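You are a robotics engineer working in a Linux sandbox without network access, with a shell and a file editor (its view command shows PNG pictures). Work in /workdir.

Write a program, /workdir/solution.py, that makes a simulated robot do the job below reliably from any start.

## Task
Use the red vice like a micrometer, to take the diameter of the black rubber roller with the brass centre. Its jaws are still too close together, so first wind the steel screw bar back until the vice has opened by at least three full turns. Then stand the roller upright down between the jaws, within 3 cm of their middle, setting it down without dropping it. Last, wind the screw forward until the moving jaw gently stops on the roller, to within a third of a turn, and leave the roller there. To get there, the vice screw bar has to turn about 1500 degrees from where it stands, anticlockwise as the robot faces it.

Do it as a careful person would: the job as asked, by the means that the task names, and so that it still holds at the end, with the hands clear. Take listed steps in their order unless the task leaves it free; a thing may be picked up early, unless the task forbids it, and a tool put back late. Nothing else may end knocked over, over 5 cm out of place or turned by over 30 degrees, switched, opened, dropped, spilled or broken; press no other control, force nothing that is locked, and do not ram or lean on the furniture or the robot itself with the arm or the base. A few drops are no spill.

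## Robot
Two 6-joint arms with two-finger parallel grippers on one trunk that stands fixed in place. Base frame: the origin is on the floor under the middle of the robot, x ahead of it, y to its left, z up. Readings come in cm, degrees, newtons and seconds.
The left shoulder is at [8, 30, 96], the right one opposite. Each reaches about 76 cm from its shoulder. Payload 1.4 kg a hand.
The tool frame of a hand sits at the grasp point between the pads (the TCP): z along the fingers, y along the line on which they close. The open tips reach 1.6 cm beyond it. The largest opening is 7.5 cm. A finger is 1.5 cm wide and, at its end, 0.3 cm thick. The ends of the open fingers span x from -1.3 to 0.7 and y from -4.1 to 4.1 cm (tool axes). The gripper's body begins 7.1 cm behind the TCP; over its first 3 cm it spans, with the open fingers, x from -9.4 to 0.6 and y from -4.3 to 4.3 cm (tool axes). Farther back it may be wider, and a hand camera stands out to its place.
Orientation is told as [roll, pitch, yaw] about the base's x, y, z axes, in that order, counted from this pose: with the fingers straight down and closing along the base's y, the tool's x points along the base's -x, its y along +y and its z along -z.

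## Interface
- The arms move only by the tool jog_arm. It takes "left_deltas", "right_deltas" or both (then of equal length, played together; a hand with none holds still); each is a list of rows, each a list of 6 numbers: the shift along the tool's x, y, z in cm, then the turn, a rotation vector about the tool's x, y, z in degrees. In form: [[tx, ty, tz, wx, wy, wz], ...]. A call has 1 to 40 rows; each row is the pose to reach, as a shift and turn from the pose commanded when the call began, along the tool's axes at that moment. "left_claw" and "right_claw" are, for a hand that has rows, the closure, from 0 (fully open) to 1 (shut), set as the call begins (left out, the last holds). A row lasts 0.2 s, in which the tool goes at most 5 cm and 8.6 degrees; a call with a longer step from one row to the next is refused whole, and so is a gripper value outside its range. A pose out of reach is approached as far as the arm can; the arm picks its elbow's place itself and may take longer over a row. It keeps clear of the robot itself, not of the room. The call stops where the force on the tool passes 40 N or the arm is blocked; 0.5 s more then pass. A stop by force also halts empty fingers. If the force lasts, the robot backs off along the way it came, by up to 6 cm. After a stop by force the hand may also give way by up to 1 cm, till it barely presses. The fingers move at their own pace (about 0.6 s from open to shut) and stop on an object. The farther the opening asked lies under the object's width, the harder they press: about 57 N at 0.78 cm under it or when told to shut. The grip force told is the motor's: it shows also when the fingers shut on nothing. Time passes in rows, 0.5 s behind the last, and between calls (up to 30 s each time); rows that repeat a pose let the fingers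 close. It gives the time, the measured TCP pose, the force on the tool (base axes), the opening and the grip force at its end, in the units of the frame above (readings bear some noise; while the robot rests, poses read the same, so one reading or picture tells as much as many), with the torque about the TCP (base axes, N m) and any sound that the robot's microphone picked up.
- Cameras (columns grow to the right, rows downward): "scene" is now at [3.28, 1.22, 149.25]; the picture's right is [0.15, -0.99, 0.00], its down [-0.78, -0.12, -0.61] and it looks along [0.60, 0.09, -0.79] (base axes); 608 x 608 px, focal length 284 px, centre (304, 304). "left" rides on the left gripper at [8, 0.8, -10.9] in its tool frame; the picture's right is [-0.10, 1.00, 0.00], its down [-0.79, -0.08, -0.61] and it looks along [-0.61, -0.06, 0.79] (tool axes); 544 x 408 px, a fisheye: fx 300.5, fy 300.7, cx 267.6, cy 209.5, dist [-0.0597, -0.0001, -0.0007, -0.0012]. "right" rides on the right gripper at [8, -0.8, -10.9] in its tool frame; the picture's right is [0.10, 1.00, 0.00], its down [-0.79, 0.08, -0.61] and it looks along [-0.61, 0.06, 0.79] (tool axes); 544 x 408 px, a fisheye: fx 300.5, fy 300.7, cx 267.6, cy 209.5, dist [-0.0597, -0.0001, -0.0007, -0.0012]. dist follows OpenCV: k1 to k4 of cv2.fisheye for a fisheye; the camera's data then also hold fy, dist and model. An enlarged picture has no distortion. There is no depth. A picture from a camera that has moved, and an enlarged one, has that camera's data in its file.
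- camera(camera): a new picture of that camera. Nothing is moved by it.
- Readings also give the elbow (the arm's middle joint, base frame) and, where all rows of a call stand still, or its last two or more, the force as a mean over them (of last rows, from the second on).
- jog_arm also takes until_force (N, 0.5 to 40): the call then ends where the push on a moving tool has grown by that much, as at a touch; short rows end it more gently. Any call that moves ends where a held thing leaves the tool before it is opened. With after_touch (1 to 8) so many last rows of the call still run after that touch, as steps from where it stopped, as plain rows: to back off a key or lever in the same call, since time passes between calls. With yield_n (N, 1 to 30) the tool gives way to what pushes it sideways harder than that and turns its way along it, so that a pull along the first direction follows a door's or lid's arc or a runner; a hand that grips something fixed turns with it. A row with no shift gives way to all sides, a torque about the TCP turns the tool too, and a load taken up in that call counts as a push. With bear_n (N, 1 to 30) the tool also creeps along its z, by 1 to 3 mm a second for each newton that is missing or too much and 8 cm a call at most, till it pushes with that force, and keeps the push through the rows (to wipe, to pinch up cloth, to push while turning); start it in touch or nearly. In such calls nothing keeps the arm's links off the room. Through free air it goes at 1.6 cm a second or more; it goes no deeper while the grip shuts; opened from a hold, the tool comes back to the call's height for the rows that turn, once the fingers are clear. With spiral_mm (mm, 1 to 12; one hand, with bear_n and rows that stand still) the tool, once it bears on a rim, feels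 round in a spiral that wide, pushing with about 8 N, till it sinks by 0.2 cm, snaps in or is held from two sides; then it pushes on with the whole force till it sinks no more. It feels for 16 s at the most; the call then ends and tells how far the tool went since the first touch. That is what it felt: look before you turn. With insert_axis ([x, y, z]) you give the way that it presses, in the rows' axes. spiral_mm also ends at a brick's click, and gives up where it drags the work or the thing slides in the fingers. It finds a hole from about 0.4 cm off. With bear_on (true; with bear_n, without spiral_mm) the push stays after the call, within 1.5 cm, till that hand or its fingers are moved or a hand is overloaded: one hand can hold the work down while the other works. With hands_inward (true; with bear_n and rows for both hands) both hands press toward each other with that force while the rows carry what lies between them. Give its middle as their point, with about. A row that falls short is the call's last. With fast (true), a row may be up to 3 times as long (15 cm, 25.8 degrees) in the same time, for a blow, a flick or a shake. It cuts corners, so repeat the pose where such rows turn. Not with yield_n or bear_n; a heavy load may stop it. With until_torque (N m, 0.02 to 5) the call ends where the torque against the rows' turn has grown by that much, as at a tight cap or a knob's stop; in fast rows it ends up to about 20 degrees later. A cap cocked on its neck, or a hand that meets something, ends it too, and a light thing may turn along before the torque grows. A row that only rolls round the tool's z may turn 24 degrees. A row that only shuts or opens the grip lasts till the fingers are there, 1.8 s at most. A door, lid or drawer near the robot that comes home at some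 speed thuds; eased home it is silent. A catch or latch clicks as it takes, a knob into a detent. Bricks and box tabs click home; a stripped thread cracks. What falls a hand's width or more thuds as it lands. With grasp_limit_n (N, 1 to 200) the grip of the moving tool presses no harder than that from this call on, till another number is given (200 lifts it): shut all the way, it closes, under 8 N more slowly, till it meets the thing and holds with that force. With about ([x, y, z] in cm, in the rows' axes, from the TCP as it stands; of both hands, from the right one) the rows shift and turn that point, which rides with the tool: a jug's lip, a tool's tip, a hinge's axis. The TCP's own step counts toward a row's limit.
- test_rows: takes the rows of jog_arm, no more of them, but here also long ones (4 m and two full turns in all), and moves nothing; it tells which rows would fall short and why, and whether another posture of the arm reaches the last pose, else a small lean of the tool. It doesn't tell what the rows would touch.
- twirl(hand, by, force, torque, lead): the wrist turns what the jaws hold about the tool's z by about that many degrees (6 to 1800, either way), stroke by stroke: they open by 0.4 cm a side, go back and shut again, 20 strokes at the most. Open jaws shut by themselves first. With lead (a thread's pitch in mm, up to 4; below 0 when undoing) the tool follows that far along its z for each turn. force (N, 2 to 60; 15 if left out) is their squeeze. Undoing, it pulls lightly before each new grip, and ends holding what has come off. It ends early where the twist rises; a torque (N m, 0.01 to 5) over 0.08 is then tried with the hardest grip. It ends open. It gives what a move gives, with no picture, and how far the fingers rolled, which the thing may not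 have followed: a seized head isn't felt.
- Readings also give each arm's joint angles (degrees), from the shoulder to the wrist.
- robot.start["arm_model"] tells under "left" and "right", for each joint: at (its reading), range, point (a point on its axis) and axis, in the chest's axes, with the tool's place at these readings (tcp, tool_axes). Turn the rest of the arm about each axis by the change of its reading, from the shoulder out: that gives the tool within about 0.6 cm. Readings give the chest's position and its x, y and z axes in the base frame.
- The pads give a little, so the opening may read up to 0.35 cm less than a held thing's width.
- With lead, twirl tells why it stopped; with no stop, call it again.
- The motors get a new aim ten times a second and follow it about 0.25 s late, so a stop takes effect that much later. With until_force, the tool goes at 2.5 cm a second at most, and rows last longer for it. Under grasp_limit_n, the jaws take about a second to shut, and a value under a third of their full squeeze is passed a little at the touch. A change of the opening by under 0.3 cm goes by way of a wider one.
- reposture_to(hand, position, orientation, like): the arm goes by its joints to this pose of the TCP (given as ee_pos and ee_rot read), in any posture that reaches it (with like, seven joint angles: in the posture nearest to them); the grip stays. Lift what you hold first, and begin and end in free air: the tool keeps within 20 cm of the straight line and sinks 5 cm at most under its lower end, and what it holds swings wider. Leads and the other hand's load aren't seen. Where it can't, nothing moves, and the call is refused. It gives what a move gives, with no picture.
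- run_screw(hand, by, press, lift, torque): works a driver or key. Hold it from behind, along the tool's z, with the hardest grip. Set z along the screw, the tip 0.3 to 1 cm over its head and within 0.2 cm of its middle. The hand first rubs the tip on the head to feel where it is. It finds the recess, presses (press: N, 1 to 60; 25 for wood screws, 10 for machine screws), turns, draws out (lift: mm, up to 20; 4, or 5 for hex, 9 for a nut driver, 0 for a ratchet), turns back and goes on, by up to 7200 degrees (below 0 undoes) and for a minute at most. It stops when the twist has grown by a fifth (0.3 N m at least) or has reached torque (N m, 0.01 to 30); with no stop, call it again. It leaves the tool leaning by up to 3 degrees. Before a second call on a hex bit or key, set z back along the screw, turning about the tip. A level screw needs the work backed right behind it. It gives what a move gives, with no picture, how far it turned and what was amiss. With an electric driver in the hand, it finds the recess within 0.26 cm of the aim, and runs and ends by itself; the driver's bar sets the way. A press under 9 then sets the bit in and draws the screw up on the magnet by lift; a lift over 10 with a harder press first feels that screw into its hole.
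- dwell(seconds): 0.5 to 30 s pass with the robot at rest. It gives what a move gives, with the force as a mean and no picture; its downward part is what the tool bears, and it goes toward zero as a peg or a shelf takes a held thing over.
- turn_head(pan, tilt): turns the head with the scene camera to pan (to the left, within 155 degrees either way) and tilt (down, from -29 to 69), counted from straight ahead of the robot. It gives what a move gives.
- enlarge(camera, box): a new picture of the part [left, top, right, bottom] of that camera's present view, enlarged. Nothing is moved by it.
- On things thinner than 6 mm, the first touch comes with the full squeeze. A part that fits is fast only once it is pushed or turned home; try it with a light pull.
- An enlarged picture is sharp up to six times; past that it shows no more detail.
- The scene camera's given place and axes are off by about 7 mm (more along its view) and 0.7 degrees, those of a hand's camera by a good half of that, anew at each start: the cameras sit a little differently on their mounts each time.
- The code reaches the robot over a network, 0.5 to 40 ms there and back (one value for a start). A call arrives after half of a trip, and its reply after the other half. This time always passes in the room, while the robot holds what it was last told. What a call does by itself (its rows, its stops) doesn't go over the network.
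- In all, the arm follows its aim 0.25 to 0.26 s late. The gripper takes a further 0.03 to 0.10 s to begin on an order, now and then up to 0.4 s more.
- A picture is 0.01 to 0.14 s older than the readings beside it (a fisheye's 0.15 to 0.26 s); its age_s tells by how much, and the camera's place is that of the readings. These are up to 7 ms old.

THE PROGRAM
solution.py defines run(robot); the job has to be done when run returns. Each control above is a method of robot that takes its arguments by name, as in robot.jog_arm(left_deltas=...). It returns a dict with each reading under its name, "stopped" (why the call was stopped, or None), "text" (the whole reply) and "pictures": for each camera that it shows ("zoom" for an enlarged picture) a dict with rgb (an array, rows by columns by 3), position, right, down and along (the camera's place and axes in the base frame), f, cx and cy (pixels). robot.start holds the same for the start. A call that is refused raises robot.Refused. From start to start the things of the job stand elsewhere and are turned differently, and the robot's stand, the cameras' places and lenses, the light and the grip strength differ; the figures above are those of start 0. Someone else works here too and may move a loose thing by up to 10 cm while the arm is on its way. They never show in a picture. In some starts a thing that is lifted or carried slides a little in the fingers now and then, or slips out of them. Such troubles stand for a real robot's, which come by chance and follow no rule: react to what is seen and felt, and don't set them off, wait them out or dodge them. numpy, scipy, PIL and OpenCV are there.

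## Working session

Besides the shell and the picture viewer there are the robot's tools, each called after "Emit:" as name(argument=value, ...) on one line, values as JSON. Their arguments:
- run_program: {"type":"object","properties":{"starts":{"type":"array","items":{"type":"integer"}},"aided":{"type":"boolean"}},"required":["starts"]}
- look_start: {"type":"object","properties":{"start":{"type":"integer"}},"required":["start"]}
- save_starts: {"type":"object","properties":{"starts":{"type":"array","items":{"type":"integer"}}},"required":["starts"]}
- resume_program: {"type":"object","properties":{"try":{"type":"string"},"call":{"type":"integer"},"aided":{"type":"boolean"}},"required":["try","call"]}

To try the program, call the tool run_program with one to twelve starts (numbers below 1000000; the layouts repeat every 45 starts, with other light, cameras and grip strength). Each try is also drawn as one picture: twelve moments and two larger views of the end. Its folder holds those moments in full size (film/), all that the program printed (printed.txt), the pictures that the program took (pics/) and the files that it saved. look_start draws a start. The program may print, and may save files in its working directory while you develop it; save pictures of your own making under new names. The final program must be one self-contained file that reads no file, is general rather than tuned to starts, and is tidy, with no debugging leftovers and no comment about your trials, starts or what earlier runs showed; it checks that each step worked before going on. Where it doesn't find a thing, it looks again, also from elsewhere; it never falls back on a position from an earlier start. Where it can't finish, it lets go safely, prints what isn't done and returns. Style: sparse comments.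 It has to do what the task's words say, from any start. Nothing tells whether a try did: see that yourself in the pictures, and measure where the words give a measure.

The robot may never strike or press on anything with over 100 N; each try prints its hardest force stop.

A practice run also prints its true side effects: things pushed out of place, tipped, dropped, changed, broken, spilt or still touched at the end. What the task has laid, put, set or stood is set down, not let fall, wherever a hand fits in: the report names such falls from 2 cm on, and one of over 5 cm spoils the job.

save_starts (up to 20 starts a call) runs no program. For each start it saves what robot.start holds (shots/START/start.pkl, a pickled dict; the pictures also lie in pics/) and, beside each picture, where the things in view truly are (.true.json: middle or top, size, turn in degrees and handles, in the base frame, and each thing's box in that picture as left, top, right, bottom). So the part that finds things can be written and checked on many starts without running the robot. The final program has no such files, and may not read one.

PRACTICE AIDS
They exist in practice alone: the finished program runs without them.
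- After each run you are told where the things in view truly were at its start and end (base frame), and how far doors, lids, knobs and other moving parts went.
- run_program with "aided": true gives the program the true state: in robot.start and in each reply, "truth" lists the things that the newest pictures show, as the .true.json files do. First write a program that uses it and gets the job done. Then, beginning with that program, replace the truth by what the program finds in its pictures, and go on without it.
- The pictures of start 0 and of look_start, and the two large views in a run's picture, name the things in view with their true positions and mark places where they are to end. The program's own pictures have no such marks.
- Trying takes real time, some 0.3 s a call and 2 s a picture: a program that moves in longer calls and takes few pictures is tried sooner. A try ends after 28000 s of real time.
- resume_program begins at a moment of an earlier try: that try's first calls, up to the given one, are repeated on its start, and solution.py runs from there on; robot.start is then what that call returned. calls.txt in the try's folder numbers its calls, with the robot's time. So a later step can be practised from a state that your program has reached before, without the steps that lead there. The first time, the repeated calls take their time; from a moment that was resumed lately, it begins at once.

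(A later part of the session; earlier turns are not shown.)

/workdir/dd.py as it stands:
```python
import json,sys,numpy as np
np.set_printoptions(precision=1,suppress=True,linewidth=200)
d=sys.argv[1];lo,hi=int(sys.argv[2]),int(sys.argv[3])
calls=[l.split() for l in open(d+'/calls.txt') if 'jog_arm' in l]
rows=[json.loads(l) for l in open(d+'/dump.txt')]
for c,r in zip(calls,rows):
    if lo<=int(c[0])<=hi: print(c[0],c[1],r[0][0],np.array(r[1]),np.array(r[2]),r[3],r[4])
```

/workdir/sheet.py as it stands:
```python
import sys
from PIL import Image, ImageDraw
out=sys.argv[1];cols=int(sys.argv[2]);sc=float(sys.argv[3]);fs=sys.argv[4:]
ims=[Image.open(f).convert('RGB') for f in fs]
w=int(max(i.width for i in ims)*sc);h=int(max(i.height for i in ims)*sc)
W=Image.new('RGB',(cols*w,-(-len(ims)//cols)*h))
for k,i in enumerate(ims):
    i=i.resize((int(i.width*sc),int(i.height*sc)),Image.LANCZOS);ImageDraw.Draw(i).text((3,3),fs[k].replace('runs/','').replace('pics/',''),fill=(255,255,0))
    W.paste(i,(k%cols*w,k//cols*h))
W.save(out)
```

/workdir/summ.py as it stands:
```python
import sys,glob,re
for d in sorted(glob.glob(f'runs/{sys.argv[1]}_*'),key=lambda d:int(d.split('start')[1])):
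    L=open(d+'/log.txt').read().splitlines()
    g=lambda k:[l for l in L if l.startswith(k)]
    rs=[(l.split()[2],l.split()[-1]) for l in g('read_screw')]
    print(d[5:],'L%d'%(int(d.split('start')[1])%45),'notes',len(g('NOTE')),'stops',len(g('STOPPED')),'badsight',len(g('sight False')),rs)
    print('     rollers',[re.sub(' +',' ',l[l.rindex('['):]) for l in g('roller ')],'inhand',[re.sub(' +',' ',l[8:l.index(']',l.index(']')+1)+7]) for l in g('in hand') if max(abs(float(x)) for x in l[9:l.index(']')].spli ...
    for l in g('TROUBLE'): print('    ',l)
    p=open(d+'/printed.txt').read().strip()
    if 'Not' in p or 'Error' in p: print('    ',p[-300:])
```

Emit:
run_program(starts=[264,309,354,276], aided=true)

```text
start 264: the program ran to its end; ended at 608 s after 485 calls; force stops 0; side effects: none; picture: runs/021_start264/film.png
truly, at the start (base frame, cm): vice screw bar middle [48.6, 7.6, 89.6], turned to 2880.0 degrees (shut 0.0, open 200.0); bumper roller middle [75.8, 37.2, 88.9], turned 134.0 degrees; vice jaw middle [53.9, 12.8, 92.0], slid to 4.8 (shut 0.0, open 8.0); drive shaft middle [40.0, 54.0, 86.2], turned -44.0 degrees; drive shaft middle [45.5, 59.8, 86.2], turned -41.0 degrees; demagnetiser hold button middle [61.1, 61.1, 89.3], slid to -0.0 (shut 0.0, open 0.4)
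truly, at the end (base frame, cm): vice screw bar middle [48.4, 7.4, 89.6], turned to 3014.0 degrees (shut 0.0, open 200.0); bumper roller middle [55.5, 14.1, 95.1], turned 169.0 degrees; vice jaw middle [53.7, 12.7, 92.0], slid to 5.02 (shut 0.0, open 8.0); drive shaft middle [40.0, 54.0, 86.2], turned -44.0 degrees; drive shaft middle [45.5, 59.8, 86.2], turned -41.0 degrees; runout gauge zero button middle [33.0, 80.7, 95.0], slid to -0.0 (shut 0.0, open 0.4); belt pulley middle [5.1, 81.2, 86.3], turned -48.0 degrees; runout gauge power switch middle [21.6, 91.4, 95.0], turned to 90.0 degrees (shut 0.0, open 90.0)
truly, parts that move: vice screw bar turns from 0 (shut) to 200 (open) degrees: 2880 at the start, 2880 to 4330.4 on the way, 3014 at the end; vice jaw slides from 0 (shut) to 80 (open) mm: 48 at the start, 48 to 72.2 on the way, 50.2 at the end; demagnetiser hold button slides from 0 (shut) to 4 (open) mm: -0 at the start, -0 to -0 on the way, -0 at the end; runout gauge zero button slides from 0 (shut) to 4 (open) mm: -0 at the start, -0 to -0 on the way, -0 at the end; runout gauge power switch turns from 0 (shut) to 90 (open) degrees: 90 at the start, 90 to 90 on the way, 90 at the end; air press left button slides from 0 (shut) to 4 (open) mm: -0 at the start, -0 to -0 on the way, -0 at the end; pressed-in bush slides from 0 (shut) to 10 (open) mm: 0 at the start, 0 to 0 on the way, 0 at the end
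The roller's diameter is 5.2 cm.

start 309: the program ran to its end; ended at 550 s after 445 calls; force stops 0; side effects: none; picture: runs/021_start309/film.png
truly, at the start (base frame, cm): vice screw bar middle [48.6, 7.6, 89.6], turned to 2880.0 degrees (shut 0.0, open 200.0); bumper roller middle [75.8, 37.2, 88.9], turned 134.0 degrees; vice jaw middle [53.9, 12.8, 92.0], slid to 4.8 (shut 0.0, open 8.0); drive shaft middle [40.0, 54.0, 86.2], turned -44.0 degrees; drive shaft middle [45.5, 59.8, 86.2], turned -41.0 degrees; demagnetiser hold button middle [61.1, 61.1, 89.3], slid to -0.0 (shut 0.0, open 0.4)
truly, at the end (base frame, cm): vice screw bar middle [48.4, 7.4, 89.6], turned to 3012.0 degrees (shut 0.0, open 200.0); bumper roller middle [55.5, 14.1, 95.1], turned 169.0 degrees; vice jaw middle [53.7, 12.7, 92.0], slid to 5.02 (shut 0.0, open 8.0); drive shaft middle [40.0, 54.0, 86.2], turned -44.0 degrees; drive shaft middle [45.5, 59.8, 86.2], turned -41.0 degrees; runout gauge zero button middle [33.0, 80.7, 95.0], slid to -0.0 (shut 0.0, open 0.4); belt pulley middle [5.1, 81.2, 86.3], turned -48.0 degrees
truly, parts that move: vice screw bar turns from 0 (shut) to 200 (open) degrees: 2880 at the start, 2880 to 4325.2 on the way, 3012 at the end; vice jaw slides from 0 (shut) to 80 (open) mm: 48 at the start, 48 to 72.1 on the way, 50.2 at the end; demagnetiser hold button slides from 0 (shut) to 4 (open) mm: -0 at the start, -0 to -0 on the way, -0 at the end; runout gauge zero button slides from 0 (shut) to 4 (open) mm: -0 at the start, -0 to -0 on the way, -0 at the end; runout gauge power switch turns from 0 (shut) to 90 (open) degrees: 90 at the start, 90 to 90 on the way, 90 at the end; air press left button slides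 from 0 (shut) to 4 (open) mm: -0 at the start, -0 to -0 on the way, -0 at the end
The roller's diameter is 5.2 cm.

start 354: the program ran to its end; ended at 597 s after 480 calls; force stops 0; side effects: none; picture: runs/021_start354/film.png
truly, at the start (base frame, cm): vice screw bar middle [48.6, 7.6, 89.6], turned to 2880.0 degrees (shut 0.0, open 200.0); bumper roller middle [75.8, 37.2, 88.9], turned 134.0 degrees; vice jaw middle [53.9, 12.8, 92.0], slid to 4.8 (shut 0.0, open 8.0); drive shaft middle [40.0, 54.0, 86.2], turned -44.0 degrees; drive shaft middle [45.5, 59.8, 86.2], turned -41.0 degrees; demagnetiser hold button middle [61.1, 61.1, 89.3], slid to -0.0 (shut 0.0, open 0.4)
truly, at the end (base frame, cm): vice screw bar middle [48.4, 7.4, 89.6], turned to 3016.3 degrees (shut 0.0, open 200.0); bumper roller middle [55.2, 14.4, 95.1], turned 169.0 degrees; vice jaw middle [53.7, 12.7, 92.0], slid to 5.03 (shut 0.0, open 8.0); drive shaft middle [40.0, 54.0, 86.2], turned -44.0 degrees; drive shaft middle [45.5, 59.8, 86.2], turned -41.0 degrees; belt pulley middle [5.1, 81.2, 86.3], turned -48.0 degrees
truly, parts that move: vice screw bar turns from 0 (shut) to 200 (open) degrees: 2880 at the start, 2880 to 4327.2 on the way, 3016.3 at the end; vice jaw slides from 0 (shut) to 80 (open) mm: 48 at the start, 48 to 72.1 on the way, 50.3 at the end; demagnetiser hold button slides from 0 (shut) to 4 (open) mm: -0 at the start, -0 to -0 on the way, -0 at the end; runout gauge zero button slides from 0 (shut) to 4 (open) mm: -0 at the start, -0 to -0 on the way, -0 at the end; runout gauge power switch turns from 0 (shut) to 90 (open) degrees: 90 at the start, 90 to 90 on the way, 90 at the end; air press left button slides from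 0 (shut) to 4 (open) mm: -0 at the start, -0 to -0 on the way, -0 at the end
The roller's diameter is 5.2 cm.

start 276: the program ran to its end; ended at 302 s after 221 calls; force stops 0; side effects: none; picture: runs/021_start276/film.png
truly, at the start (base frame, cm): vice screw bar middle [39.7, -24.0, 89.6], turned to 2880.0 degrees (shut 0.0, open 200.0); bumper roller middle [77.8, -20.3, 88.9], turned -161.0 degrees; vice jaw middle [47.2, -24.0, 92.0], slid to 4.8 (shut 0.0, open 8.0); belt pulley middle [61.0, 58.8, 86.3], turned -93.0 degrees; drive shaft middle [74.1, 14.9, 86.2], turned -89.0 degrees; runout gauge zero button middle [80.4, 38.7, 95.0], slid to -0.0 (shut 0.0, open 0.4); drive shaft middle [82.2, 15.1, 86.2], turned -86.0 degrees
truly, at the end (base frame, cm): vice screw bar middle [37.3, -24.0, 89.6], turned to 4320.8 degrees (shut 0.0, open 200.0); bumper roller middle [77.8, -20.3, 88.9], turned -161.0 degrees; vice jaw middle [44.8, -24.0, 92.0], slid to 7.2 (shut 0.0, open 8.0)
truly, parts that move: vice screw bar turns from 0 (shut) to 200 (open) degrees: 2880 at the start, 2880 to 4320.8 on the way, 4320.8 at the end; vice jaw slides from 0 (shut) to 80 (open) mm: 48 at the start, 48 to 72 on the way, 72 at the end; runout gauge zero button slides from 0 (shut) to 4 (open) mm: -0 at the start, -0 to -0 on the way, -0 at the end
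Not done: stand the roller between the jaws; wind the jaw on to the roller (the right hand's camera does not find the vice).
```

```bash
cd /workdir && python summ.py 021; awk '/^roller /{f=1} f' runs/021_start276/log.txt | grep -v PIC | cut -c1-200 | head -40; echo; for s in 264 354; do echo == $s; awk '/^roller /{f=1} f' runs/021_start$s/log.txt | grep -v PIC | cut -c1-220 | head -22; done
```

```text
021_start264 L39 notes 14 stops 0 badsight 0 [('4330', '4330.4'), ('2919', '2918.2'), ('3014', '3014.0')]
     rollers ['[27.84 1.7 -4.6 ] tilt 0', '[27.84 1.7 -4.6 ] tilt 0', '[-4.19 -0.35 1.6 ] tilt 0', '[-2.84 -0.28 1.6 ] tilt 0'] inhand ['[-0.4 -0.04 -0.03] [-2.34 1.02 0. ] 1.0 4']
     TROUBLE the fingers do not get round the roller [27.84  1.7  -4.6 ] tilt 0
021_start276 L6 notes 0 stops 0 badsight 12 [('4321', '4320.8')]
     rollers ['[25.75 3.7 -4.6 ] tilt 0', '[25.75 3.7 -4.6 ] tilt 0', '[25.75 3.7 -4.6 ] tilt 0', '[25.75 3.7 -4.6 ] tilt 0'] inhand []
     TROUBLE the right hand's camera does not find the vice [25.75  3.7  -4.6 ] tilt 0
     TROUBLE the right hand's camera does not find the vice [25.75  3.7  -4.6 ] tilt 0
     TROUBLE the right hand's camera does not find the vice [25.75  3.7  -4.6 ] tilt 0
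     TROUBLE the right hand's camera does not find the vice [25.75  3.7  -4.6 ] tilt 0
     Not done: stand the roller between the jaws; wind the jaw on to the roller (the right hand's camera does not find the vice).
021_start309 L39 notes 0 stops 0 badsight 0 [('4325', '4325.2'), ('2907', '2907.5'), ('3013', '3012.0')]
     rollers ['[27.85 1.7 -4.6 ] tilt 0', '[-3.82 -0.28 1.6 ] tilt 0', '[-2.83 -0.28 1.6 ] tilt 0'] inhand ['[ 0.34 -0.66 0.29] [-2.08 1.46 -0. ] 0.95 ']
021_start354 L39 notes 7 stops 0 badsight 0 [('4326', '4327.2'), ('2918', '2918.3'), ('3017', '3016.3')]
     rollers ['[27.85 1.7 -4.6 ] tilt 0', '[27.85 1.7 -4.6 ] tilt 0', '[-3.9 0.21 1.6 ] tilt 0', '[-2.84 0.14 1.6 ] tilt 0'] inhand []
     TROUBLE the fingers do not get round the roller [27.85  1.7  -4.6 ] tilt 0
roller [25.6   3.73 -4.63] [-0.02 -0.16 -0.  ] [25.75  3.7  -4.6 ] tilt 0
move 5126 right [20.   0.7  1. ] -16.371759355603086 4.599062667569644
sight False 0.46 46 7.4 [ 1.33 -0.76 -1.79] [-0.11  1.63 -2.3 ]
sight False 0.41 45 7.4 [ 1.33 -0.76 -1.79] [-0.11  1.63 -2.3 ]
sight False 0.48 63 7.4 [ 1.33 -0.76 -1.79] [-0.11  1.63 -2.3 ]
TROUBLE the right hand's camera does not find the vice [25.75  3.7  -4.6 ] tilt 0
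overview [ 50.88 -23.82  90.88] 7.4 7.4 0.85 234
  roller? [25.6   3.73 -4.63] 0.95 63 True 44
  roller? [25.58  3.73 -4.62] 0.95 63 True 42
roller [25.6   3.73 -4.63] [-0.02 -0.16  0.  ] [25.75  3.7  -4.6 ] tilt 0
move 5125 right [20.   0.7  1. ] -16.373891687613963 4.599062667569644
sight False 0.44 37 7.4 [ 1.33 -0.76 -1.79] [-0.11  1.63 -2.3 ]
sight False 0.4 44 7.4 [ 1.33 -0.76 -1.79] [-0.11  1.63 -2.3 ]
sight False 0.44 64 7.4 [ 1.33 -0.76 -1.79] [-0.11  1.63 -2.3 ]
TROUBLE the right hand's camera does not find the vice [25.75  3.7  -4.6 ] tilt 0
overview [ 50.88 -23.82  90.89] 7.39 7.4 0.85 232
  roller? [25.6   3.73 -4.63] 0.95 63 True 44
  roller? [25.58  3.73 -4.62] 0.95 63 True 42
roller [25.6   3.73 -4.63] [-0.03 -0.16  0.  ] [25.75  3.7  -4.6 ] tilt 0
move 5125 right [20.   0.7  1. ] -16.3746588970128 4.599062667569644
sight False 0.47 38 7.4 [ 1.33 -0.76 -1.79] [-0.11  1.63 -2.3 ]
sight False 0.47 43 7.4 [ 1.33 -0.76 -1.79] [-0.11  1.63 -2.3 ]
sight False 0.46 59 7.4 [ 1.33 -0.76 -1.79] [-0.11  1.63 -2.3 ]
TROUBLE the right hand's camera does not find the vice [25.75  3.7  -4.6 ] tilt 0
overview [ 50.88 -23.82  90.88] 7.4 7.4 0.86 236
  roller? [25.6   3.72 -4.63] 0.97 64 True 44
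  roller? [25.58  3.73 -4.62] 0.97 64 True 42
roller [25.6   3.72 -4.63] [-0.02 -0.16  0.  ] [25.75  3.7  -4.6 ] tilt 0
move 5126 right [20.   0.7  1. ] -16.378986520188484 4.599062667569644
sight False 0.44 41 7.4 [ 1.33 -0.76 -1.79] [-0.11  1.63 -2.3 ]
sight False 0.46 43 7.4 [ 1.33 -0.76 -1.79] [-0.11  1.63 -2.3 ]
sight False 0.47 62 7.4 [ 1.33 -0.76 -1.79] [-0.11  1.63 -2.3 ]
TROUBLE the right hand's camera does not find the vice [25.75  3.7  -4.6 ] tilt 0

== 264
roller [27.66  1.73 -4.62] [-0.18 -0.16  0.  ] [27.84  1.7  -4.6 ] tilt 0
move 9 left [30.   1.6  0. ] -40.07653688746911 -5.1837346588921775
sight True 0.78 148 7.42 [ 1.83  1.93 -2.02] [1.45 2.94 1.2 ]
  close_in [24.6   4.3   7.41] miss [-0.    0.01 -0.17] sag [ 0.38 -0.03 -0.27] [ 0.04 -0.22 -0.34] [-5.8 -0.8 -0.6]
watch [-0.54 -1.74 -0.93] [-1.7   2.23 -0.  ] 0.94 51 hand [24.65  4.32  7.47] [27.84  1.7  -4.6 ] tilt 0
  close_in [25.77  1.67  3.82] miss [-0.18  0.1  -0.18] sag [ 0.12 -0.19 -0.15] [-0.15  0.01  0.22] [5.  0.  1.4]
watch [ 0.34 -0.58  0.28] [-1.34  2.43  0.  ] 0.92 49 hand [25.71  1.7   3.52] [27.84  1.7  -4.6 ] tilt 0
NOTE call 190 left hand out of reach, approached as far as the arm can row 2 (row 2: the arm is stretched; short by 1.1 cm and 0.0 degrees)
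NOTE call 191 left hand out of reach, approached as far as the arm can row 1 (row 1: the arm is stretched; short by 1.9 cm and 1.0 degrees)
NOTE call 192 left hand out of reach, approached as far as the arm can row 1 (row 1: the arm is stretched; short by 2.6 cm and 0.0 degrees)
NOTE call 193 left hand out of reach, approached as far as the arm can row 1 (row 1: the arm is stretched; short by 2.1 cm and 1.0 degrees)
NOTE call 194 left hand out of reach, approached as far as the arm can row 1 (row 1: the arm is stretched; short by 1.9 cm and 1.0 degrees)
NOTE call 195 left hand out of reach, approached as far as the arm can row 1 (row 1: the arm is stretched; short by 2.3 cm and 0.0 degrees)
NOTE call 196 left hand out of reach, approached as far as the arm can row 1 (row 1: the arm is stretched; short by 2.9 cm and 2.0 degrees)
  close_in [26.55  1.08  2.09] miss [ 0.94 -0.74 -1.18] sag [ 2.5   0.61 -2.5 ] [-0.18  1.8   0.02] [-4.1 -0.7  0.7]
watch [-1.26  0.72 -0.31] [-1.61  2.37 -0.  ] 0.91 43 hand [26.55  1.08  2.1 ] [27.84  1.7  -4.6 ] tilt 0
NOTE call 199 left hand out of reach, approached as far as the arm can row 1 (row 1: the arm is stretched; short by 0.9 cm and 0.0 degrees)
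NOTE call 200 left hand out of reach, approached as far as the arm can row 1 (row 1: the arm is stretched; short by 1.5 cm and 1.0 degrees)
NOTE call 201 left hand out of reach, approached as far as the arm can row 1 (row 1: the arm is stretched; short by 2.9 cm and 1.0 degrees)
NOTE call 202 left hand out of reach, approached as far as the arm can row 1 (row 1: the arm is stretched; short by 2.0 cm and 2.0 degrees)
NOTE call 203 left hand out of reach, approached as far as the arm can row 1 (row 1: the arm is stretched; short by 1.4 cm and 1.0 degrees)
NOTE call 204 left hand out of reach, approached as far as the arm can row 1 (row 1: the arm is stretched; short by 2.5 cm and 2.0 degrees)
== 354
roller [27.62  1.72 -4.62] [-0.23 -0.11  0.  ] [27.85  1.7  -4.6 ] tilt 0
move 10 left [27.5  1.6  0. ] -38.93403808576469 -3.4064228486166783
sight True 0.87 130 7.41 [ 1.19  0.39 -0.85] [1.51 2.69 0.75]
  close_in [25.19  3.81  8.01] miss [-0.06 -0.08 -0.13] sag [ 0.09 -0.12 -0.57] [ 0.02  0.21 -0.29] [-8.1 -2.  -0.5]
watch [-0.4  -1.64 -0.96] [-1.58  2.16  0.  ] 1.0 45 hand [25.21  3.79  7.96] [27.85  1.7  -4.6 ] tilt 0
  close_in [25.53  1.91  3.76] miss [ 0.12 -0.11 -0.14] sag [ 0.09 -0.12 -0.57] [ 0.02  0.21 -0.29] [4.  1.4 1.1]
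watch [-0.24 -0.26  0.08] [-1.35  2.86 -0.  ] 0.98 50 hand [25.54  1.89  3.76] [27.85  1.7  -4.6 ] tilt 0
  close_in [27.12  0.66  0.55] miss [-0.09  0.05  0.13] sag [ 0.26 -0.06  0.55] [ 0.09 -0.92  0.16] [13.3  1.7 -0.9]
watch [ 0.5  -0.67  0.22] [-1.52  2.64 -0.  ] 1.0 49 hand [27.1   0.66  0.51] [27.85  1.7  -4.6 ] tilt 0
NOTE call 192 left hand out of reach, approached as far as the arm can row 1 (row 1: the arm is stretched; short by 0.5 cm and 0.0 degrees)
NOTE call 193 left hand out of reach, approached as far as the arm can row 1 (row 1: the arm is stretched; short by 0.8 cm and 1.0 degrees)
NOTE call 194 left hand out of reach, approached as far as the arm can row 1 (row 1: the arm is stretched; short by 1.6 cm and 1.0 degrees)
NOTE call 195 left hand out of reach, approached as far as the arm can row 1 (row 1: the arm is stretched; short by 1.4 cm and 2.0 degrees)
NOTE call 196 left hand out of reach, approached as far as the arm can row 1 (row 1: the arm is stretched; short by 2.6 cm and 1.0 degrees)
NOTE call 197 left hand out of reach, approached as far as the arm can row 1 (row 1: the arm is stretched; short by 1.8 cm and 1.0 degrees)
NOTE call 198 left hand out of reach, approached as far as the arm can row 1 (row 1: the arm is stretched; short by 1.6 cm and 0.0 degrees)
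  close_in [27.75  0.2   2.2 ] miss [ 0.15  0.05 -1.31] sag [2.15 0.27 1.57] [ 0.08 -0.25 -0.21] [-3.4 -0.4  1.4]
TROUBLE the fingers do not get round the roller [27.85  1.7  -4.6 ] tilt 0
overview [56.78 16.58 89.77] 7.39 7.41 0.86 238
  roller? [27.61  1.72 -4.62] 1.0 66 True 42
  roller? [27.59  1.72 -4.61] 1.0 66 True 40
roller [27.61  1.72 -4.62] [-0.23 -0.1  -0.  ] [27.85  1.7  -4.6 ] tilt 0
```

```bash
cd /workdir && python dd.py runs/021_start264 174 200; echo; python dd.py runs/021_start354 174 200; ls runs/021_start276/pics/*right.png | tail -12 | head -4; python sheet.py v/a.png 3 0.9 $(ls runs/021_start276/pics/*right.png | tail -12 | head -3)
```

```text
174 229.9 l [-33.6  18.7  79.7  55.3  56.1 -59.1] [-33.5  19.   78.7  56.1  55.5 -59.1] [3.0, -2.3, 2.5] [-0.03, 0.13, -0.06]
175 230.6 l [-33.6  18.7  79.7  55.3  56.1 -59.1] [-33.5  18.9  78.9  55.8  55.5 -58.9] [2.1, -2.3, 2.0] [0.0, 0.11, -0.06]
178 232.8 l [-33.6  18.8  77.9  56.9  56.1 -59.1] [-33.5  18.9  78.1  57.   55.5 -59.3] [-1.8, 2.2, -2.6] [-0.06, -0.03, -0.05]
179 236.0 l [ 6.1 55.7 43.7 23.4  0.9  1.5] [ 6.1 54.2 45.5 23.5  1.4  1.1] [-6.5, -1.1, -0.4] [-0.01, 0.1, 0.05]
180 236.7 l [ 6.1 55.7 43.7 23.4  0.9  1.5] [ 6.1 54.1 45.6 23.5  1.4  1.1] [-2.3, -0.7, -0.1] [0.0, 0.15, 0.06]
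181 237.4 l [ 6.1 57.  42.1 23.4  0.6  1.7] [ 6.  56.1 42.6 24.3  1.   1.5] [-5.8, -0.8, -0.6] [-0.02, 0.08, 0.05]
184 239.9 l [ 4.7 69.2 26.8 26.6  1.8  0.9] [ 5.  70.3 24.2 29.5  1.3  1.4] [0.9, 0.2, 0.7] [-0.01, 0.1, -0.07]
185 240.8 l [ 4.6 67.3 30.  24.6  2.2  0.6] [ 4.8 67.2 28.9 24.6  1.9  0.9] [9.1, 0.4, 0.0] [0.03, -0.02, 0.03]
186 241.6 l [ 4.5 66.7 32.  24.4  2.3  0.4] [ 4.7 65.9 33.6 23.8  2.   0.8] [-17.8, -0.2, -2.2] [0.0, -0.11, -0.04]
187 242.4 l [ 4.5 67.7 29.3 25.9  2.3  0.4] [ 4.8 67.6 29.  25.8  2.   0.7] [5.0, 0.0, 1.4] [0.01, 0.05, 0.02]
190 244.4 l [  4.7  92.2 -13.7  44.4   2.2   0.5] [ 4.8 72.5 18.9 29.2  2.   0.7] [-2.0, -0.3, 1.3] [0.04, -0.05, 0.01]
191 245.2 l [  4.7 104.8 -34.9  54.3   2.2   0.5] [ 4.8 74.6 18.3 30.6  2.   0.7] [1.6, 0.1, 0.4] [0.03, 0.16, 0.0]
192 245.9 l [  4.7 116.8 -59.   66.    2.1   0.6] [ 4.8 75.6 18.7 30.   2.   0.7] [2.3, 1.0, -2.2] [0.01, 0.11, -0.02]
193 246.7 l [  4.9 117.4 -59.9  65.4   2.    0.7] [ 4.8 73.8 18.1 28.1  2.1  0.7] [-3.0, 0.7, 1.1] [0.03, -0.13, -0.01]
194 247.4 l [  5.  123.4 -73.1  74.2   1.9   0.8] [ 4.8 75.  20.1 29.   2.   0.7] [-4.1, -0.5, 1.1] [-0.01, -0.04, -0.03]
195 248.2 l [  5.1 120.7 -67.4  70.4   1.7   0.9] [ 4.8 73.9 19.6 27.8  2.   0.7] [-4.6, -0.3, 1.6] [0.03, -0.1, 0.01]
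196 248.9 l [  5.2 124.  -74.5  75.    1.6   1. ] [ 4.8 75.4 17.5 29.1  2.   0.7] [-4.1, -0.7, 0.7] [0.02, -0.07, 0.0]
199 250.8 l [  5.3 108.7 -42.5  58.3   1.5   1. ] [ 4.8 77.  18.3 29.7  2.   0.7] [1.0, -0.5, -0.9] [0.03, 0.05, -0.02]
200 251.5 l [  5.5 104.6 -35.1  53.7   1.4   1.2] [ 4.9 76.3 18.8 28.7  2.1  0.7] [1.3, -0.1, -1.2] [0.0, 0.1, 0.05]

174 225.5 l [-32.4  17.7  84.9  49.5  58.5 -58.1] [-32.6  17.   84.4  50.5  58.1 -58.2] [0.3, -0.2, 2.2] [0.01, 0.12, -0.01]
175 226.2 l [-32.4  17.7  84.9  49.5  58.5 -58.1] [-32.6  17.   84.4  50.5  58.1 -58.1] [0.3, 0.2, 2.3] [-0.04, 0.12, -0.03]
178 228.7 l [-32.4  18.   80.3  53.7  58.5 -58.1] [-32.6  17.4  80.9  53.8  58.2 -58.2] [-4.9, 5.6, -4.5] [-0.11, -0.01, -0.1]
179 231.8 l [ 5.8 55.2 45.1 19.7  1.8  1.1] [ 5.9 54.6 44.6 20.6  2.   0.8] [4.5, 0.0, 1.6] [0.0, 0.15, 0.11]
180 232.5 l [ 5.8 55.2 45.1 19.7  1.8  1.1] [ 5.9 54.6 44.6 20.4  2.1  0.8] [-0.1, -0.5, 2.1] [0.02, 0.07, 0.05]
181 233.3 l [ 5.7 55.6 45.4 19.1  1.6  1.2] [ 5.8 55.  45.3 19.6  1.9  1.2] [-8.1, -2.0, -0.5] [-0.01, 0.02, 0.05]
184 235.8 l [ 4.5 62.4 42.2 15.6  2.6  0.6] [ 4.7 61.3 42.7 16.2  2.1  0.9] [4.0, 1.4, 1.1] [-0.01, 0.13, -0.06]
187 238.0 l [ 4.6 72.5 29.1 18.6  2.5  0.7] [ 4.8 72.  29.8 19.9  2.1  0.9] [-2.1, 0.1, 1.2] [-0.02, 0.1, 0.0]
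188 238.9 l [ 4.5 72.7 27.9 18.6  2.9  0.4] [ 4.6 73.1 28.2 18.9  2.6  0.6] [-0.2, 1.3, 0.4] [-0.01, -0.01, -0.07]
189 239.6 l [ 4.5 71.8 28.8 18.5  3.   0.4] [ 4.7 71.8 29.9 18.1  2.6  0.6] [13.3, 1.7, -0.9] [-0.05, 0.09, -0.05]
192 241.6 l [ 4.7 84.9  1.9 32.3  2.8  0.5] [ 4.8 75.3 19.3 22.1  2.6  0.6] [-3.0, -0.4, 2.3] [0.02, -0.11, -0.02]
193 242.7 l [ 4.8 89.4 -5.  36.7  2.8  0.5] [ 4.8 77.4 19.2 24.4  2.7  0.5] [-3.4, -0.7, 0.0] [0.04, -0.04, 0.02]
194 243.4 l [  4.8  93.4 -14.3  41.4   2.7   0.6] [ 4.8 75.9 18.3 23.5  2.7  0.5] [-5.6, 0.1, 2.2] [0.0, -0.1, 0.02]
195 244.1 l [  4.8  98.  -21.7  45.6   2.6   0.6] [ 4.7 78.3 18.7 24.6  2.7  0.5] [1.5, 0.4, -1.7] [-0.02, 0.08, 0.04]
196 244.8 l [  4.9 101.7 -31.3  50.6   2.5   0.7] [ 4.8 79.1 17.6 25.1  2.7  0.5] [2.2, 0.5, -2.7] [0.01, 0.1, 0.02]
197 245.6 l [  4.9 105.5 -41.6  55.9   2.4   0.8] [ 4.8 77.3 19.  23.9  2.7  0.5] [-3.8, 0.0, 0.3] [0.01, -0.12, 0.01]
198 246.3 l [  5.  109.6 -50.6  60.7   2.3   0.8] [ 4.7 76.1 19.  22.9  2.8  0.5] [-3.4, -0.4, 1.4] [-0.01, -0.11, -0.03]
199 249.0 l [ 4.6 45.6 44.3 27.9  2.9  0.4] [ 4.6 50.  39.1 32.   2.9  0.4] [0.4, 0.0, -3.0] [-0.01, -0.12, 0.02]
200 253.1 l [ 52.2 -26.1 113.1  63.   -0.1   0.1] [ 49.1 -23.4 109.8  64.7   3.   -1.9] [2.5, 1.5, 3.6] [0.03, -0.05, 0.04]
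runs/021_start276/pics/200_right.png
runs/021_start276/pics/203_right.png
runs/021_start276/pics/206_right.png
runs/021_start276/pics/215_right.png
```

View /workdir/v/a.png

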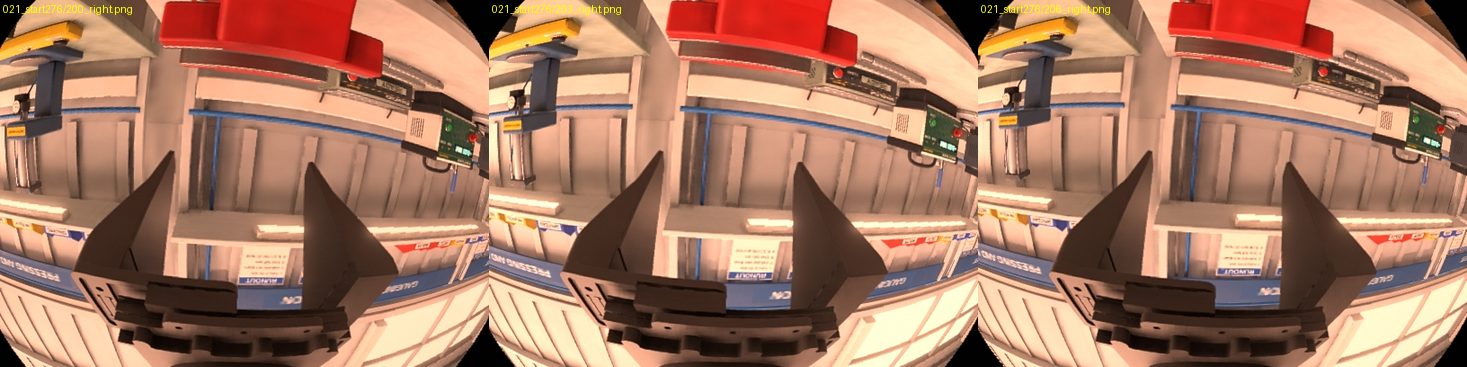

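```bash
cd /workdir && ls runs/021_start276/pics | sed -n '1,12p'; ls shots | wc -l; ls shots/$(ls shots | head -1) shots/$(ls shots | head -1)/pics; cat > t30.py <<'EOF'
import glob,numpy as np,cv2,collections
from PIL import Image
def cast(rgb):
    s=cv2.GaussianBlur(rgb.astype(np.float32),(0,0),0.8)[::4,::4].reshape(-1,3)
    ok=(s.min(1)>25)&(s.max(1)<245)
    return np.median(s[ok]/s[ok,1:2],0)
for d in sorted(glob.glob('runs/02[01]_*')):
    by=collections.defaultdict(list)
    for f in sorted(glob.glob(d+'/pics/*.png')):
        by[f.split('_')[-1][:-4]].append(cast(np.array(Image.open(f).convert('RGB'))))
    print(d[5:],' '.join('%s R%.2f-%.2f B%.2f-%.2f |'%(k[0],np.min(v,0)[0],np.max(v,0)[0],np.min(v,0)[2],np.max(v,0)[2]) for k,v in sorted(by.items())))
EOF
python t30.py
```

```text
000_left.json
000_left.png
000_right.json
000_right.png
000_scene.json
000_scene.png
006_scene.json
006_scene.png
007_zoom.json
007_zoom.png
012_right.json
012_right.png
50
shots/0:
pics
start.pkl

shots/0/pics:
000_left.json
000_left.png
000_left.true.json
000_right.json
000_right.png
000_right.true.json
000_scene.json
000_scene.png
000_scene.true.json
020_start201 l R0.99-1.02 B1.00-1.01 | r R0.96-0.99 B0.99-1.02 | s R0.98-0.98 B1.04-1.04 | z R0.98-0.98 B1.02-1.03 |
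020_start210 l R1.02-1.07 B0.94-0.97 | r R1.01-1.05 B0.96-0.99 | s R1.01-1.01 B0.99-0.99 | z R1.01-1.02 B0.98-0.98 |
020_start227 l R0.96-0.97 B0.97-0.97 | r R0.95-0.99 B1.01-1.02 | s R1.02-1.02 B0.99-0.99 | z R1.01-1.02 B0.98-0.98 |
020_start231 l R1.01-1.07 B0.90-0.94 | r R0.96-1.02 B0.92-0.96 | s R0.99-0.99 B0.92-0.93 | z R1.00-1.00 B0.91-0.92 |
020_start235 l R0.91-0.93 B1.08-1.09 | r R1.06-1.10 B0.97-0.98 | s R0.99-0.99 B1.02-1.02 | z R0.99-0.99 B1.01-1.02 |
020_start239 l R0.98-1.01 B1.00-1.02 | r R0.96-0.99 B0.98-1.01 | s R0.94-0.95 B1.05-1.06 | z R0.95-0.96 B1.04-1.05 |
020_start242 l R0.91-0.94 B1.08-1.10 | r R0.98-1.03 B0.96-0.98 | s R0.99-1.00 B1.02-1.02 | z R0.98-0.99 B1.02-1.02 |
020_start249 l R1.08-1.14 B0.89-0.92 | r R0.98-1.03 B0.91-0.92 | s R1.06-1.06 B0.89-0.89 | z R1.05-1.06 B0.88-0.89 |
020_start253 l R0.94-0.97 B1.00-1.02 | r R0.93-0.98 B1.00-1.02 | s R0.98-0.98 B0.98-0.99 | z R0.98-0.98 B0.97-0.98 |
020_start259 l R0.95-0.98 B0.97-0.98 | r R0.96-0.99 B0.98-1.00 | s R1.00-1.01 B0.92-0.92 | z R1.01-1.01 B0.90-0.91 |
020_start264 l R0.92-0.95 B1.00-1.02 | r R0.95-0.99 B1.00-1.02 | s R0.98-0.98 B0.98-0.98 | z R0.98-0.99 B0.97-0.97 |
020_start265 l R1.01-1.01 B0.98-0.98 | r R1.02-1.06 B0.95-0.96 | s R1.01-1.02 B0.99-0.99 | z R1.01-1.02 B0.98-0.98 |
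021_start264 l R0.92-0.95 B1.00-1.02 | r R0.95-0.99 B1.00-1.02 | s R0.98-0.98 B0.98-0.98 | z R0.98-0.99 B0.97-0.97 |
021_start276 l R0.93-0.93 B1.01-1.01 | r R1.37-1.45 B0.78-0.81 | s R1.00-1.01 B0.98-0.98 | z R1.00-1.00 B0.97-0.97 |
021_start309 l R0.89-0.93 B1.04-1.05 | r R0.94-0.98 B1.01-1.02 | s R0.93-0.93 B1.03-1.03 | z R0.94-0.94 B1.02-1.02 |
021_start354 l R0.95-0.98 B1.00-1.02 | r R1.00-1.03 B0.98-0.99 | s R0.97-0.97 B1.00-1.00 | z R0.97-0.98 B0.99-0.99 |
```

Emit:
save_starts(starts=[400,401,402,403,404,405,406,407,408,409,410,411,412,413,414,415,416,417,418,419])

```text
shots/400: start.pkl, pics/000_scene.true.json, pics/000_right.true.json, pics/000_left.true.json
shots/401: start.pkl, pics/000_scene.true.json, pics/000_right.true.json, pics/000_left.true.json
shots/402: start.pkl, pics/000_scene.true.json, pics/000_right.true.json, pics/000_left.true.json
shots/403: start.pkl, pics/000_scene.true.json, pics/000_right.true.json, pics/000_left.true.json
shots/404: start.pkl, pics/000_scene.true.json, pics/000_right.true.json, pics/000_left.true.json
shots/405: start.pkl, pics/000_scene.true.json, pics/000_right.true.json, pics/000_left.true.json
shots/406: start.pkl, pics/000_scene.true.json, pics/000_right.true.json, pics/000_left.true.json
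shots/407: start.pkl, pics/000_scene.true.json, pics/000_right.true.json, pics/000_left.true.json
shots/408: start.pkl, pics/000_scene.true.json, pics/000_right.true.json, pics/000_left.true.json
shots/409: start.pkl, pics/000_scene.true.json, pics/000_right.true.json, pics/000_left.true.json
shots/410: start.pkl, pics/000_scene.true.json, pics/000_right.true.json, pics/000_left.true.json
shots/411: start.pkl, pics/000_scene.true.json, pics/000_right.true.json, pics/000_left.true.json
shots/412: start.pkl, pics/000_scene.true.json, pics/000_right.true.json, pics/000_left.true.json
shots/413: start.pkl, pics/000_scene.true.json, pics/000_right.true.json, pics/000_left.true.json
shots/414: start.pkl, pics/000_scene.true.json, pics/000_right.true.json, pics/000_left.true.json
shots/415: start.pkl, pics/000_scene.true.json, pics/000_right.true.json, pics/000_left.true.json
shots/416: start.pkl, pics/000_scene.true.json, pics/000_right.true.json, pics/000_left.true.json
shots/417: start.pkl, pics/000_scene.true.json, pics/000_right.true.json, pics/000_left.true.json
shots/418: start.pkl, pics/000_scene.true.json, pics/000_right.true.json, pics/000_left.true.json
shots/419: start.pkl, pics/000_scene.true.json, pics/000_right.true.json, pics/000_left.true.json
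```

```bash
cd /workdir && cat > t31.py <<'EOF'
import glob,sys,numpy as np,cv2
from PIL import Image
def stats(rgb):
    f=rgb.astype(np.float32)
    s=cv2.GaussianBlur(f,(0,0),0.8)[::4,::4].reshape(-1,3)
    ok=(s.min(1)>15)&(s.max(1)<245)
    c=np.median(s[ok]/s[ok,1:2],0)
    g=f[...,1];h,w=g.shape;g=g[h//8:-h//8,w//6:-w//6]
    noise=np.median(np.abs(g-cv2.blur(g,(3,3))))
    a=cv2.GaussianBlur(g,(0,0),0.7);b=cv2.GaussianBlur(g,(0,0),2.5)
    sharp=np.percentile(np.abs(np.diff(a,axis=1)),99.5)/np.percentile(np.abs(np.diff(b,axis=1)),99.5)
    return [c[0],c[2],np.percentile(g,70),np.mean(f.max(2)>=250),noise,sharp]
rows=[];names=[]
for f in sorted(glob.glob('shots/*/pics/000_*.png')+glob.glob('runs/02*/pics/000_*.png')):
    rows.append(stats(np.array(Image.open(f).convert('RGB'))));names.append(f.split('/')[1].split('start')[-1]+f.split('_')[-1][0])
rows=np.array(rows);print(len(rows))
for k,n in enumerate('R B bright clip noise sharp'.split()):
    o=np.argsort(rows[:,k])
    print(n,'median %.2f'%np.median(rows[:,k]),'| low',' '.join('%s:%.2f'%(names[i],rows[i,k]) for i in o[:6]),'| high',' '.join('%s:%.2f'%(names[i],rows[i,k]) for i in o[::-1][:6]))
EOF
python t31.py
```

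```text
258
R median 1.00 | low 49l:0.88 35s:0.89 9l:0.92 403r:0.93 309l:0.93 276l:0.93 | high 276r:1.45 406r:1.15 14l:1.14 249l:1.14 19r:1.14 45l:1.11
B median 0.98 | low 276r:0.78 249l:0.89 249s:0.89 406r:0.90 14l:0.90 413r:0.90 | high 35r:1.12 235l:1.08 242l:1.08 35s:1.07 49l:1.06 28s:1.06
bright median 160.50 | low 400l:97.00 43r:104.00 404r:110.00 405r:113.00 40l:120.00 210l:120.00 | high 27s:221.00 27r:208.00 36l:206.00 9s:203.00 32s:200.00 253l:198.00
clip median 0.01 | low 201l:0.00 265r:0.00 309r:0.00 309l:0.00 354r:0.00 10r:0.00 | high 27s:0.29 45l:0.19 45r:0.16 14l:0.15 410r:0.14 9s:0.13
noise median 0.56 | low 8l:0.56 201l:0.56 264l:0.56 265r:0.56 276l:0.56 309l:0.56 | high 401s:1.33 406s:1.33 418s:1.22 36s:1.22 405s:1.22 419s:1.22
sharp median 2.28 | low 400l:1.44 309l:1.67 28l:1.73 7l:1.75 231l:1.81 201l:1.82 | high 10s:3.60 401s:3.56 21s:3.55 407s:3.52 16s:3.48 249s:3.45
```

Emit:
save_starts(starts=[420,421,422,423,424,425,426,427,428,429,430,431,432,433,434,435,436,437,438,439])

```text
shots/420: start.pkl, pics/000_scene.true.json, pics/000_right.true.json, pics/000_left.true.json
shots/421: start.pkl, pics/000_scene.true.json, pics/000_right.true.json, pics/000_left.true.json
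shots/422: start.pkl, pics/000_scene.true.json, pics/000_right.true.json, pics/000_left.true.json
shots/423: start.pkl, pics/000_scene.true.json, pics/000_right.true.json, pics/000_left.true.json
shots/424: start.pkl, pics/000_scene.true.json, pics/000_right.true.json, pics/000_left.true.json
shots/425: start.pkl, pics/000_scene.true.json, pics/000_right.true.json, pics/000_left.true.json
shots/426: start.pkl, pics/000_scene.true.json, pics/000_right.true.json, pics/000_left.true.json
shots/427: start.pkl, pics/000_scene.true.json, pics/000_right.true.json, pics/000_left.true.json
shots/428: start.pkl, pics/000_scene.true.json, pics/000_right.true.json, pics/000_left.true.json
shots/429: start.pkl, pics/000_scene.true.json, pics/000_right.true.json, pics/000_left.true.json
shots/430: start.pkl, pics/000_scene.true.json, pics/000_right.true.json, pics/000_left.true.json
shots/431: start.pkl, pics/000_scene.true.json, pics/000_right.true.json, pics/000_left.true.json
shots/432: start.pkl, pics/000_scene.true.json, pics/000_right.true.json, pics/000_left.true.json
shots/433: start.pkl, pics/000_scene.true.json, pics/000_right.true.json, pics/000_left.true.json
shots/434: start.pkl, pics/000_scene.true.json, pics/000_right.true.json, pics/000_left.true.json
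shots/435: start.pkl, pics/000_scene.true.json, pics/000_right.true.json, pics/000_left.true.json
shots/436: start.pkl, pics/000_scene.true.json, pics/000_right.true.json, pics/000_left.true.json
shots/437: start.pkl, pics/000_scene.true.json, pics/000_right.true.json, pics/000_left.true.json
shots/438: start.pkl, pics/000_scene.true.json, pics/000_right.true.json, pics/000_left.true.json
shots/439: start.pkl, pics/000_scene.true.json, pics/000_right.true.json, pics/000_left.true.json
```

Emit:
save_starts(starts=[440,441,442,443,444,445,446,447,448,449,450,451,452,453,454,455,456,457,458,459])

```text
shots/440: start.pkl, pics/000_scene.true.json, pics/000_right.true.json, pics/000_left.true.json
shots/441: start.pkl, pics/000_scene.true.json, pics/000_right.true.json, pics/000_left.true.json
shots/442: start.pkl, pics/000_scene.true.json, pics/000_right.true.json, pics/000_left.true.json
shots/443: start.pkl, pics/000_scene.true.json, pics/000_right.true.json, pics/000_left.true.json
shots/444: start.pkl, pics/000_scene.true.json, pics/000_right.true.json, pics/000_left.true.json
shots/445: start.pkl, pics/000_scene.true.json, pics/000_right.true.json, pics/000_left.true.json
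shots/446: start.pkl, pics/000_scene.true.json, pics/000_right.true.json, pics/000_left.true.json
shots/447: start.pkl, pics/000_scene.true.json, pics/000_right.true.json, pics/000_left.true.json
shots/448: start.pkl, pics/000_scene.true.json, pics/000_right.true.json, pics/000_left.true.json
shots/449: start.pkl, pics/000_scene.true.json, pics/000_right.true.json, pics/000_left.true.json
shots/450: start.pkl, pics/000_scene.true.json, pics/000_right.true.json, pics/000_left.true.json
shots/451: start.pkl, pics/000_scene.true.json, pics/000_right.true.json, pics/000_left.true.json
shots/452: start.pkl, pics/000_scene.true.json, pics/000_right.true.json, pics/000_left.true.json
shots/453: start.pkl, pics/000_scene.true.json, pics/000_right.true.json, pics/000_left.true.json
shots/454: start.pkl, pics/000_scene.true.json, pics/000_right.true.json, pics/000_left.true.json
shots/455: start.pkl, pics/000_scene.true.json, pics/000_right.true.json, pics/000_left.true.json
shots/456: start.pkl, pics/000_scene.true.json, pics/000_right.true.json, pics/000_left.true.json
shots/457: start.pkl, pics/000_scene.true.json, pics/000_right.true.json, pics/000_left.true.json
shots/458: start.pkl, pics/000_scene.true.json, pics/000_right.true.json, pics/000_left.true.json
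shots/459: start.pkl, pics/000_scene.true.json, pics/000_right.true.json, pics/000_left.true.json
```

Emit:
save_starts(starts=[460,461,462,463,464,465,466,467,468,469,470,471,472,473,474,475,476,477,478,479])

```text
shots/460: start.pkl, pics/000_scene.true.json, pics/000_right.true.json, pics/000_left.true.json
shots/461: start.pkl, pics/000_scene.true.json, pics/000_right.true.json, pics/000_left.true.json
shots/462: start.pkl, pics/000_scene.true.json, pics/000_right.true.json, pics/000_left.true.json
shots/463: start.pkl, pics/000_scene.true.json, pics/000_right.true.json, pics/000_left.true.json
shots/464: start.pkl, pics/000_scene.true.json, pics/000_right.true.json, pics/000_left.true.json
shots/465: start.pkl, pics/000_scene.true.json, pics/000_right.true.json, pics/000_left.true.json
shots/466: start.pkl, pics/000_scene.true.json, pics/000_right.true.json, pics/000_left.true.json
shots/467: start.pkl, pics/000_scene.true.json, pics/000_right.true.json, pics/000_left.true.json
shots/468: start.pkl, pics/000_scene.true.json, pics/000_right.true.json, pics/000_left.true.json
shots/469: start.pkl, pics/000_scene.true.json, pics/000_right.true.json, pics/000_left.true.json
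shots/470: start.pkl, pics/000_scene.true.json, pics/000_right.true.json, pics/000_left.true.json
shots/471: start.pkl, pics/000_scene.true.json, pics/000_right.true.json, pics/000_left.true.json
shots/472: start.pkl, pics/000_scene.true.json, pics/000_right.true.json, pics/000_left.true.json
shots/473: start.pkl, pics/000_scene.true.json, pics/000_right.true.json, pics/000_left.true.json
shots/474: start.pkl, pics/000_scene.true.json, pics/000_right.true.json, pics/000_left.true.json
shots/475: start.pkl, pics/000_scene.true.json, pics/000_right.true.json, pics/000_left.true.json
shots/476: start.pkl, pics/000_scene.true.json, pics/000_right.true.json, pics/000_left.true.json
shots/477: start.pkl, pics/000_scene.true.json, pics/000_right.true.json, pics/000_left.true.json
shots/478: start.pkl, pics/000_scene.true.json, pics/000_right.true.json, pics/000_left.true.json
shots/479: start.pkl, pics/000_scene.true.json, pics/000_right.true.json, pics/000_left.true.json
```

Emit:
save_starts(starts=[480,481,482,483,484,485,486,487,488,489,490,491,492,493,494,495,496,497,498,499])

```text
shots/480: start.pkl, pics/000_scene.true.json, pics/000_right.true.json, pics/000_left.true.json
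shots/481: start.pkl, pics/000_scene.true.json, pics/000_right.true.json, pics/000_left.true.json
shots/482: start.pkl, pics/000_scene.true.json, pics/000_right.true.json, pics/000_left.true.json
shots/483: start.pkl, pics/000_scene.true.json, pics/000_right.true.json, pics/000_left.true.json
shots/484: start.pkl, pics/000_scene.true.json, pics/000_right.true.json, pics/000_left.true.json
shots/485: start.pkl, pics/000_scene.true.json, pics/000_right.true.json, pics/000_left.true.json
shots/486: start.pkl, pics/000_scene.true.json, pics/000_right.true.json, pics/000_left.true.json
shots/487: start.pkl, pics/000_scene.true.json, pics/000_right.true.json, pics/000_left.true.json
shots/488: start.pkl, pics/000_scene.true.json, pics/000_right.true.json, pics/000_left.true.json
shots/489: start.pkl, pics/000_scene.true.json, pics/000_right.true.json, pics/000_left.true.json
shots/490: start.pkl, pics/000_scene.true.json, pics/000_right.true.json, pics/000_left.true.json
shots/491: start.pkl, pics/000_scene.true.json, pics/000_right.true.json, pics/000_left.true.json
shots/492: start.pkl, pics/000_scene.true.json, pics/000_right.true.json, pics/000_left.true.json
shots/493: start.pkl, pics/000_scene.true.json, pics/000_right.true.json, pics/000_left.true.json
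shots/494: start.pkl, pics/000_scene.true.json, pics/000_right.true.json, pics/000_left.true.json
shots/495: start.pkl, pics/000_scene.true.json, pics/000_right.true.json, pics/000_left.true.json
shots/496: start.pkl, pics/000_scene.true.json, pics/000_right.true.json, pics/000_left.true.json
shots/497: start.pkl, pics/000_scene.true.json, pics/000_right.true.json, pics/000_left.true.json
shots/498: start.pkl, pics/000_scene.true.json, pics/000_right.true.json, pics/000_left.true.json
shots/499: start.pkl, pics/000_scene.true.json, pics/000_right.true.json, pics/000_left.true.json
```

```bash
cd /workdir && python t31.py
```

```text
498
R median 1.00 | low 445s:0.76 484s:0.77 49l:0.88 35s:0.89 495s:0.90 498s:0.91 | high 276r:1.45 478s:1.17 406r:1.15 14l:1.14 249l:1.14 19r:1.14
B median 0.98 | low 276r:0.78 249l:0.89 249s:0.89 406r:0.90 14l:0.90 413r:0.90 | high 445s:1.17 484s:1.14 35r:1.12 498s:1.09 235l:1.08 242l:1.08
bright median 161.00 | low 400l:97.00 43r:104.00 468l:106.00 404r:110.00 405r:113.00 425r:119.00 | high 438r:254.00 27s:221.00 494l:215.00 27r:208.00 445r:208.00 442r:208.00
clip median 0.01 | low 201l:0.00 8l:0.00 210l:0.00 227r:0.00 7r:0.00 354r:0.00 | high 438r:0.36 27s:0.29 442r:0.20 45l:0.19 484s:0.17 45r:0.16
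noise median 0.56 | low 8l:0.56 43r:0.56 427l:0.56 426l:0.56 425r:0.56 425l:0.56 | high 439s:1.44 401s:1.33 464s:1.33 406s:1.33 435s:1.33 434s:1.22
sharp median 2.29 | low 400l:1.44 445l:1.55 480r:1.64 309l:1.67 480l:1.68 474l:1.72 | high 10s:3.60 401s:3.56 439s:3.56 21s:3.55 407s:3.52 469s:3.48
```

```bash
cd /workdir && ls final_a.py src && python sheet.py v/a.png 4 0.65 shots/438/pics/000_right.png shots/400/pics/000_left.png shots/445/pics/000_left.png shots/468/pics/000_left.png shots/445/pics/000_scene.png shots/484/pics/000_scene.png shots/27/pics/000_scene.png shots/478/pics/000_scene.png
```

```text
final_a.py

src:
a_head.py
b_vision.py
c_arm.py
d_crank.py
d_grasp.py
e_job.py
x_dev.py
```

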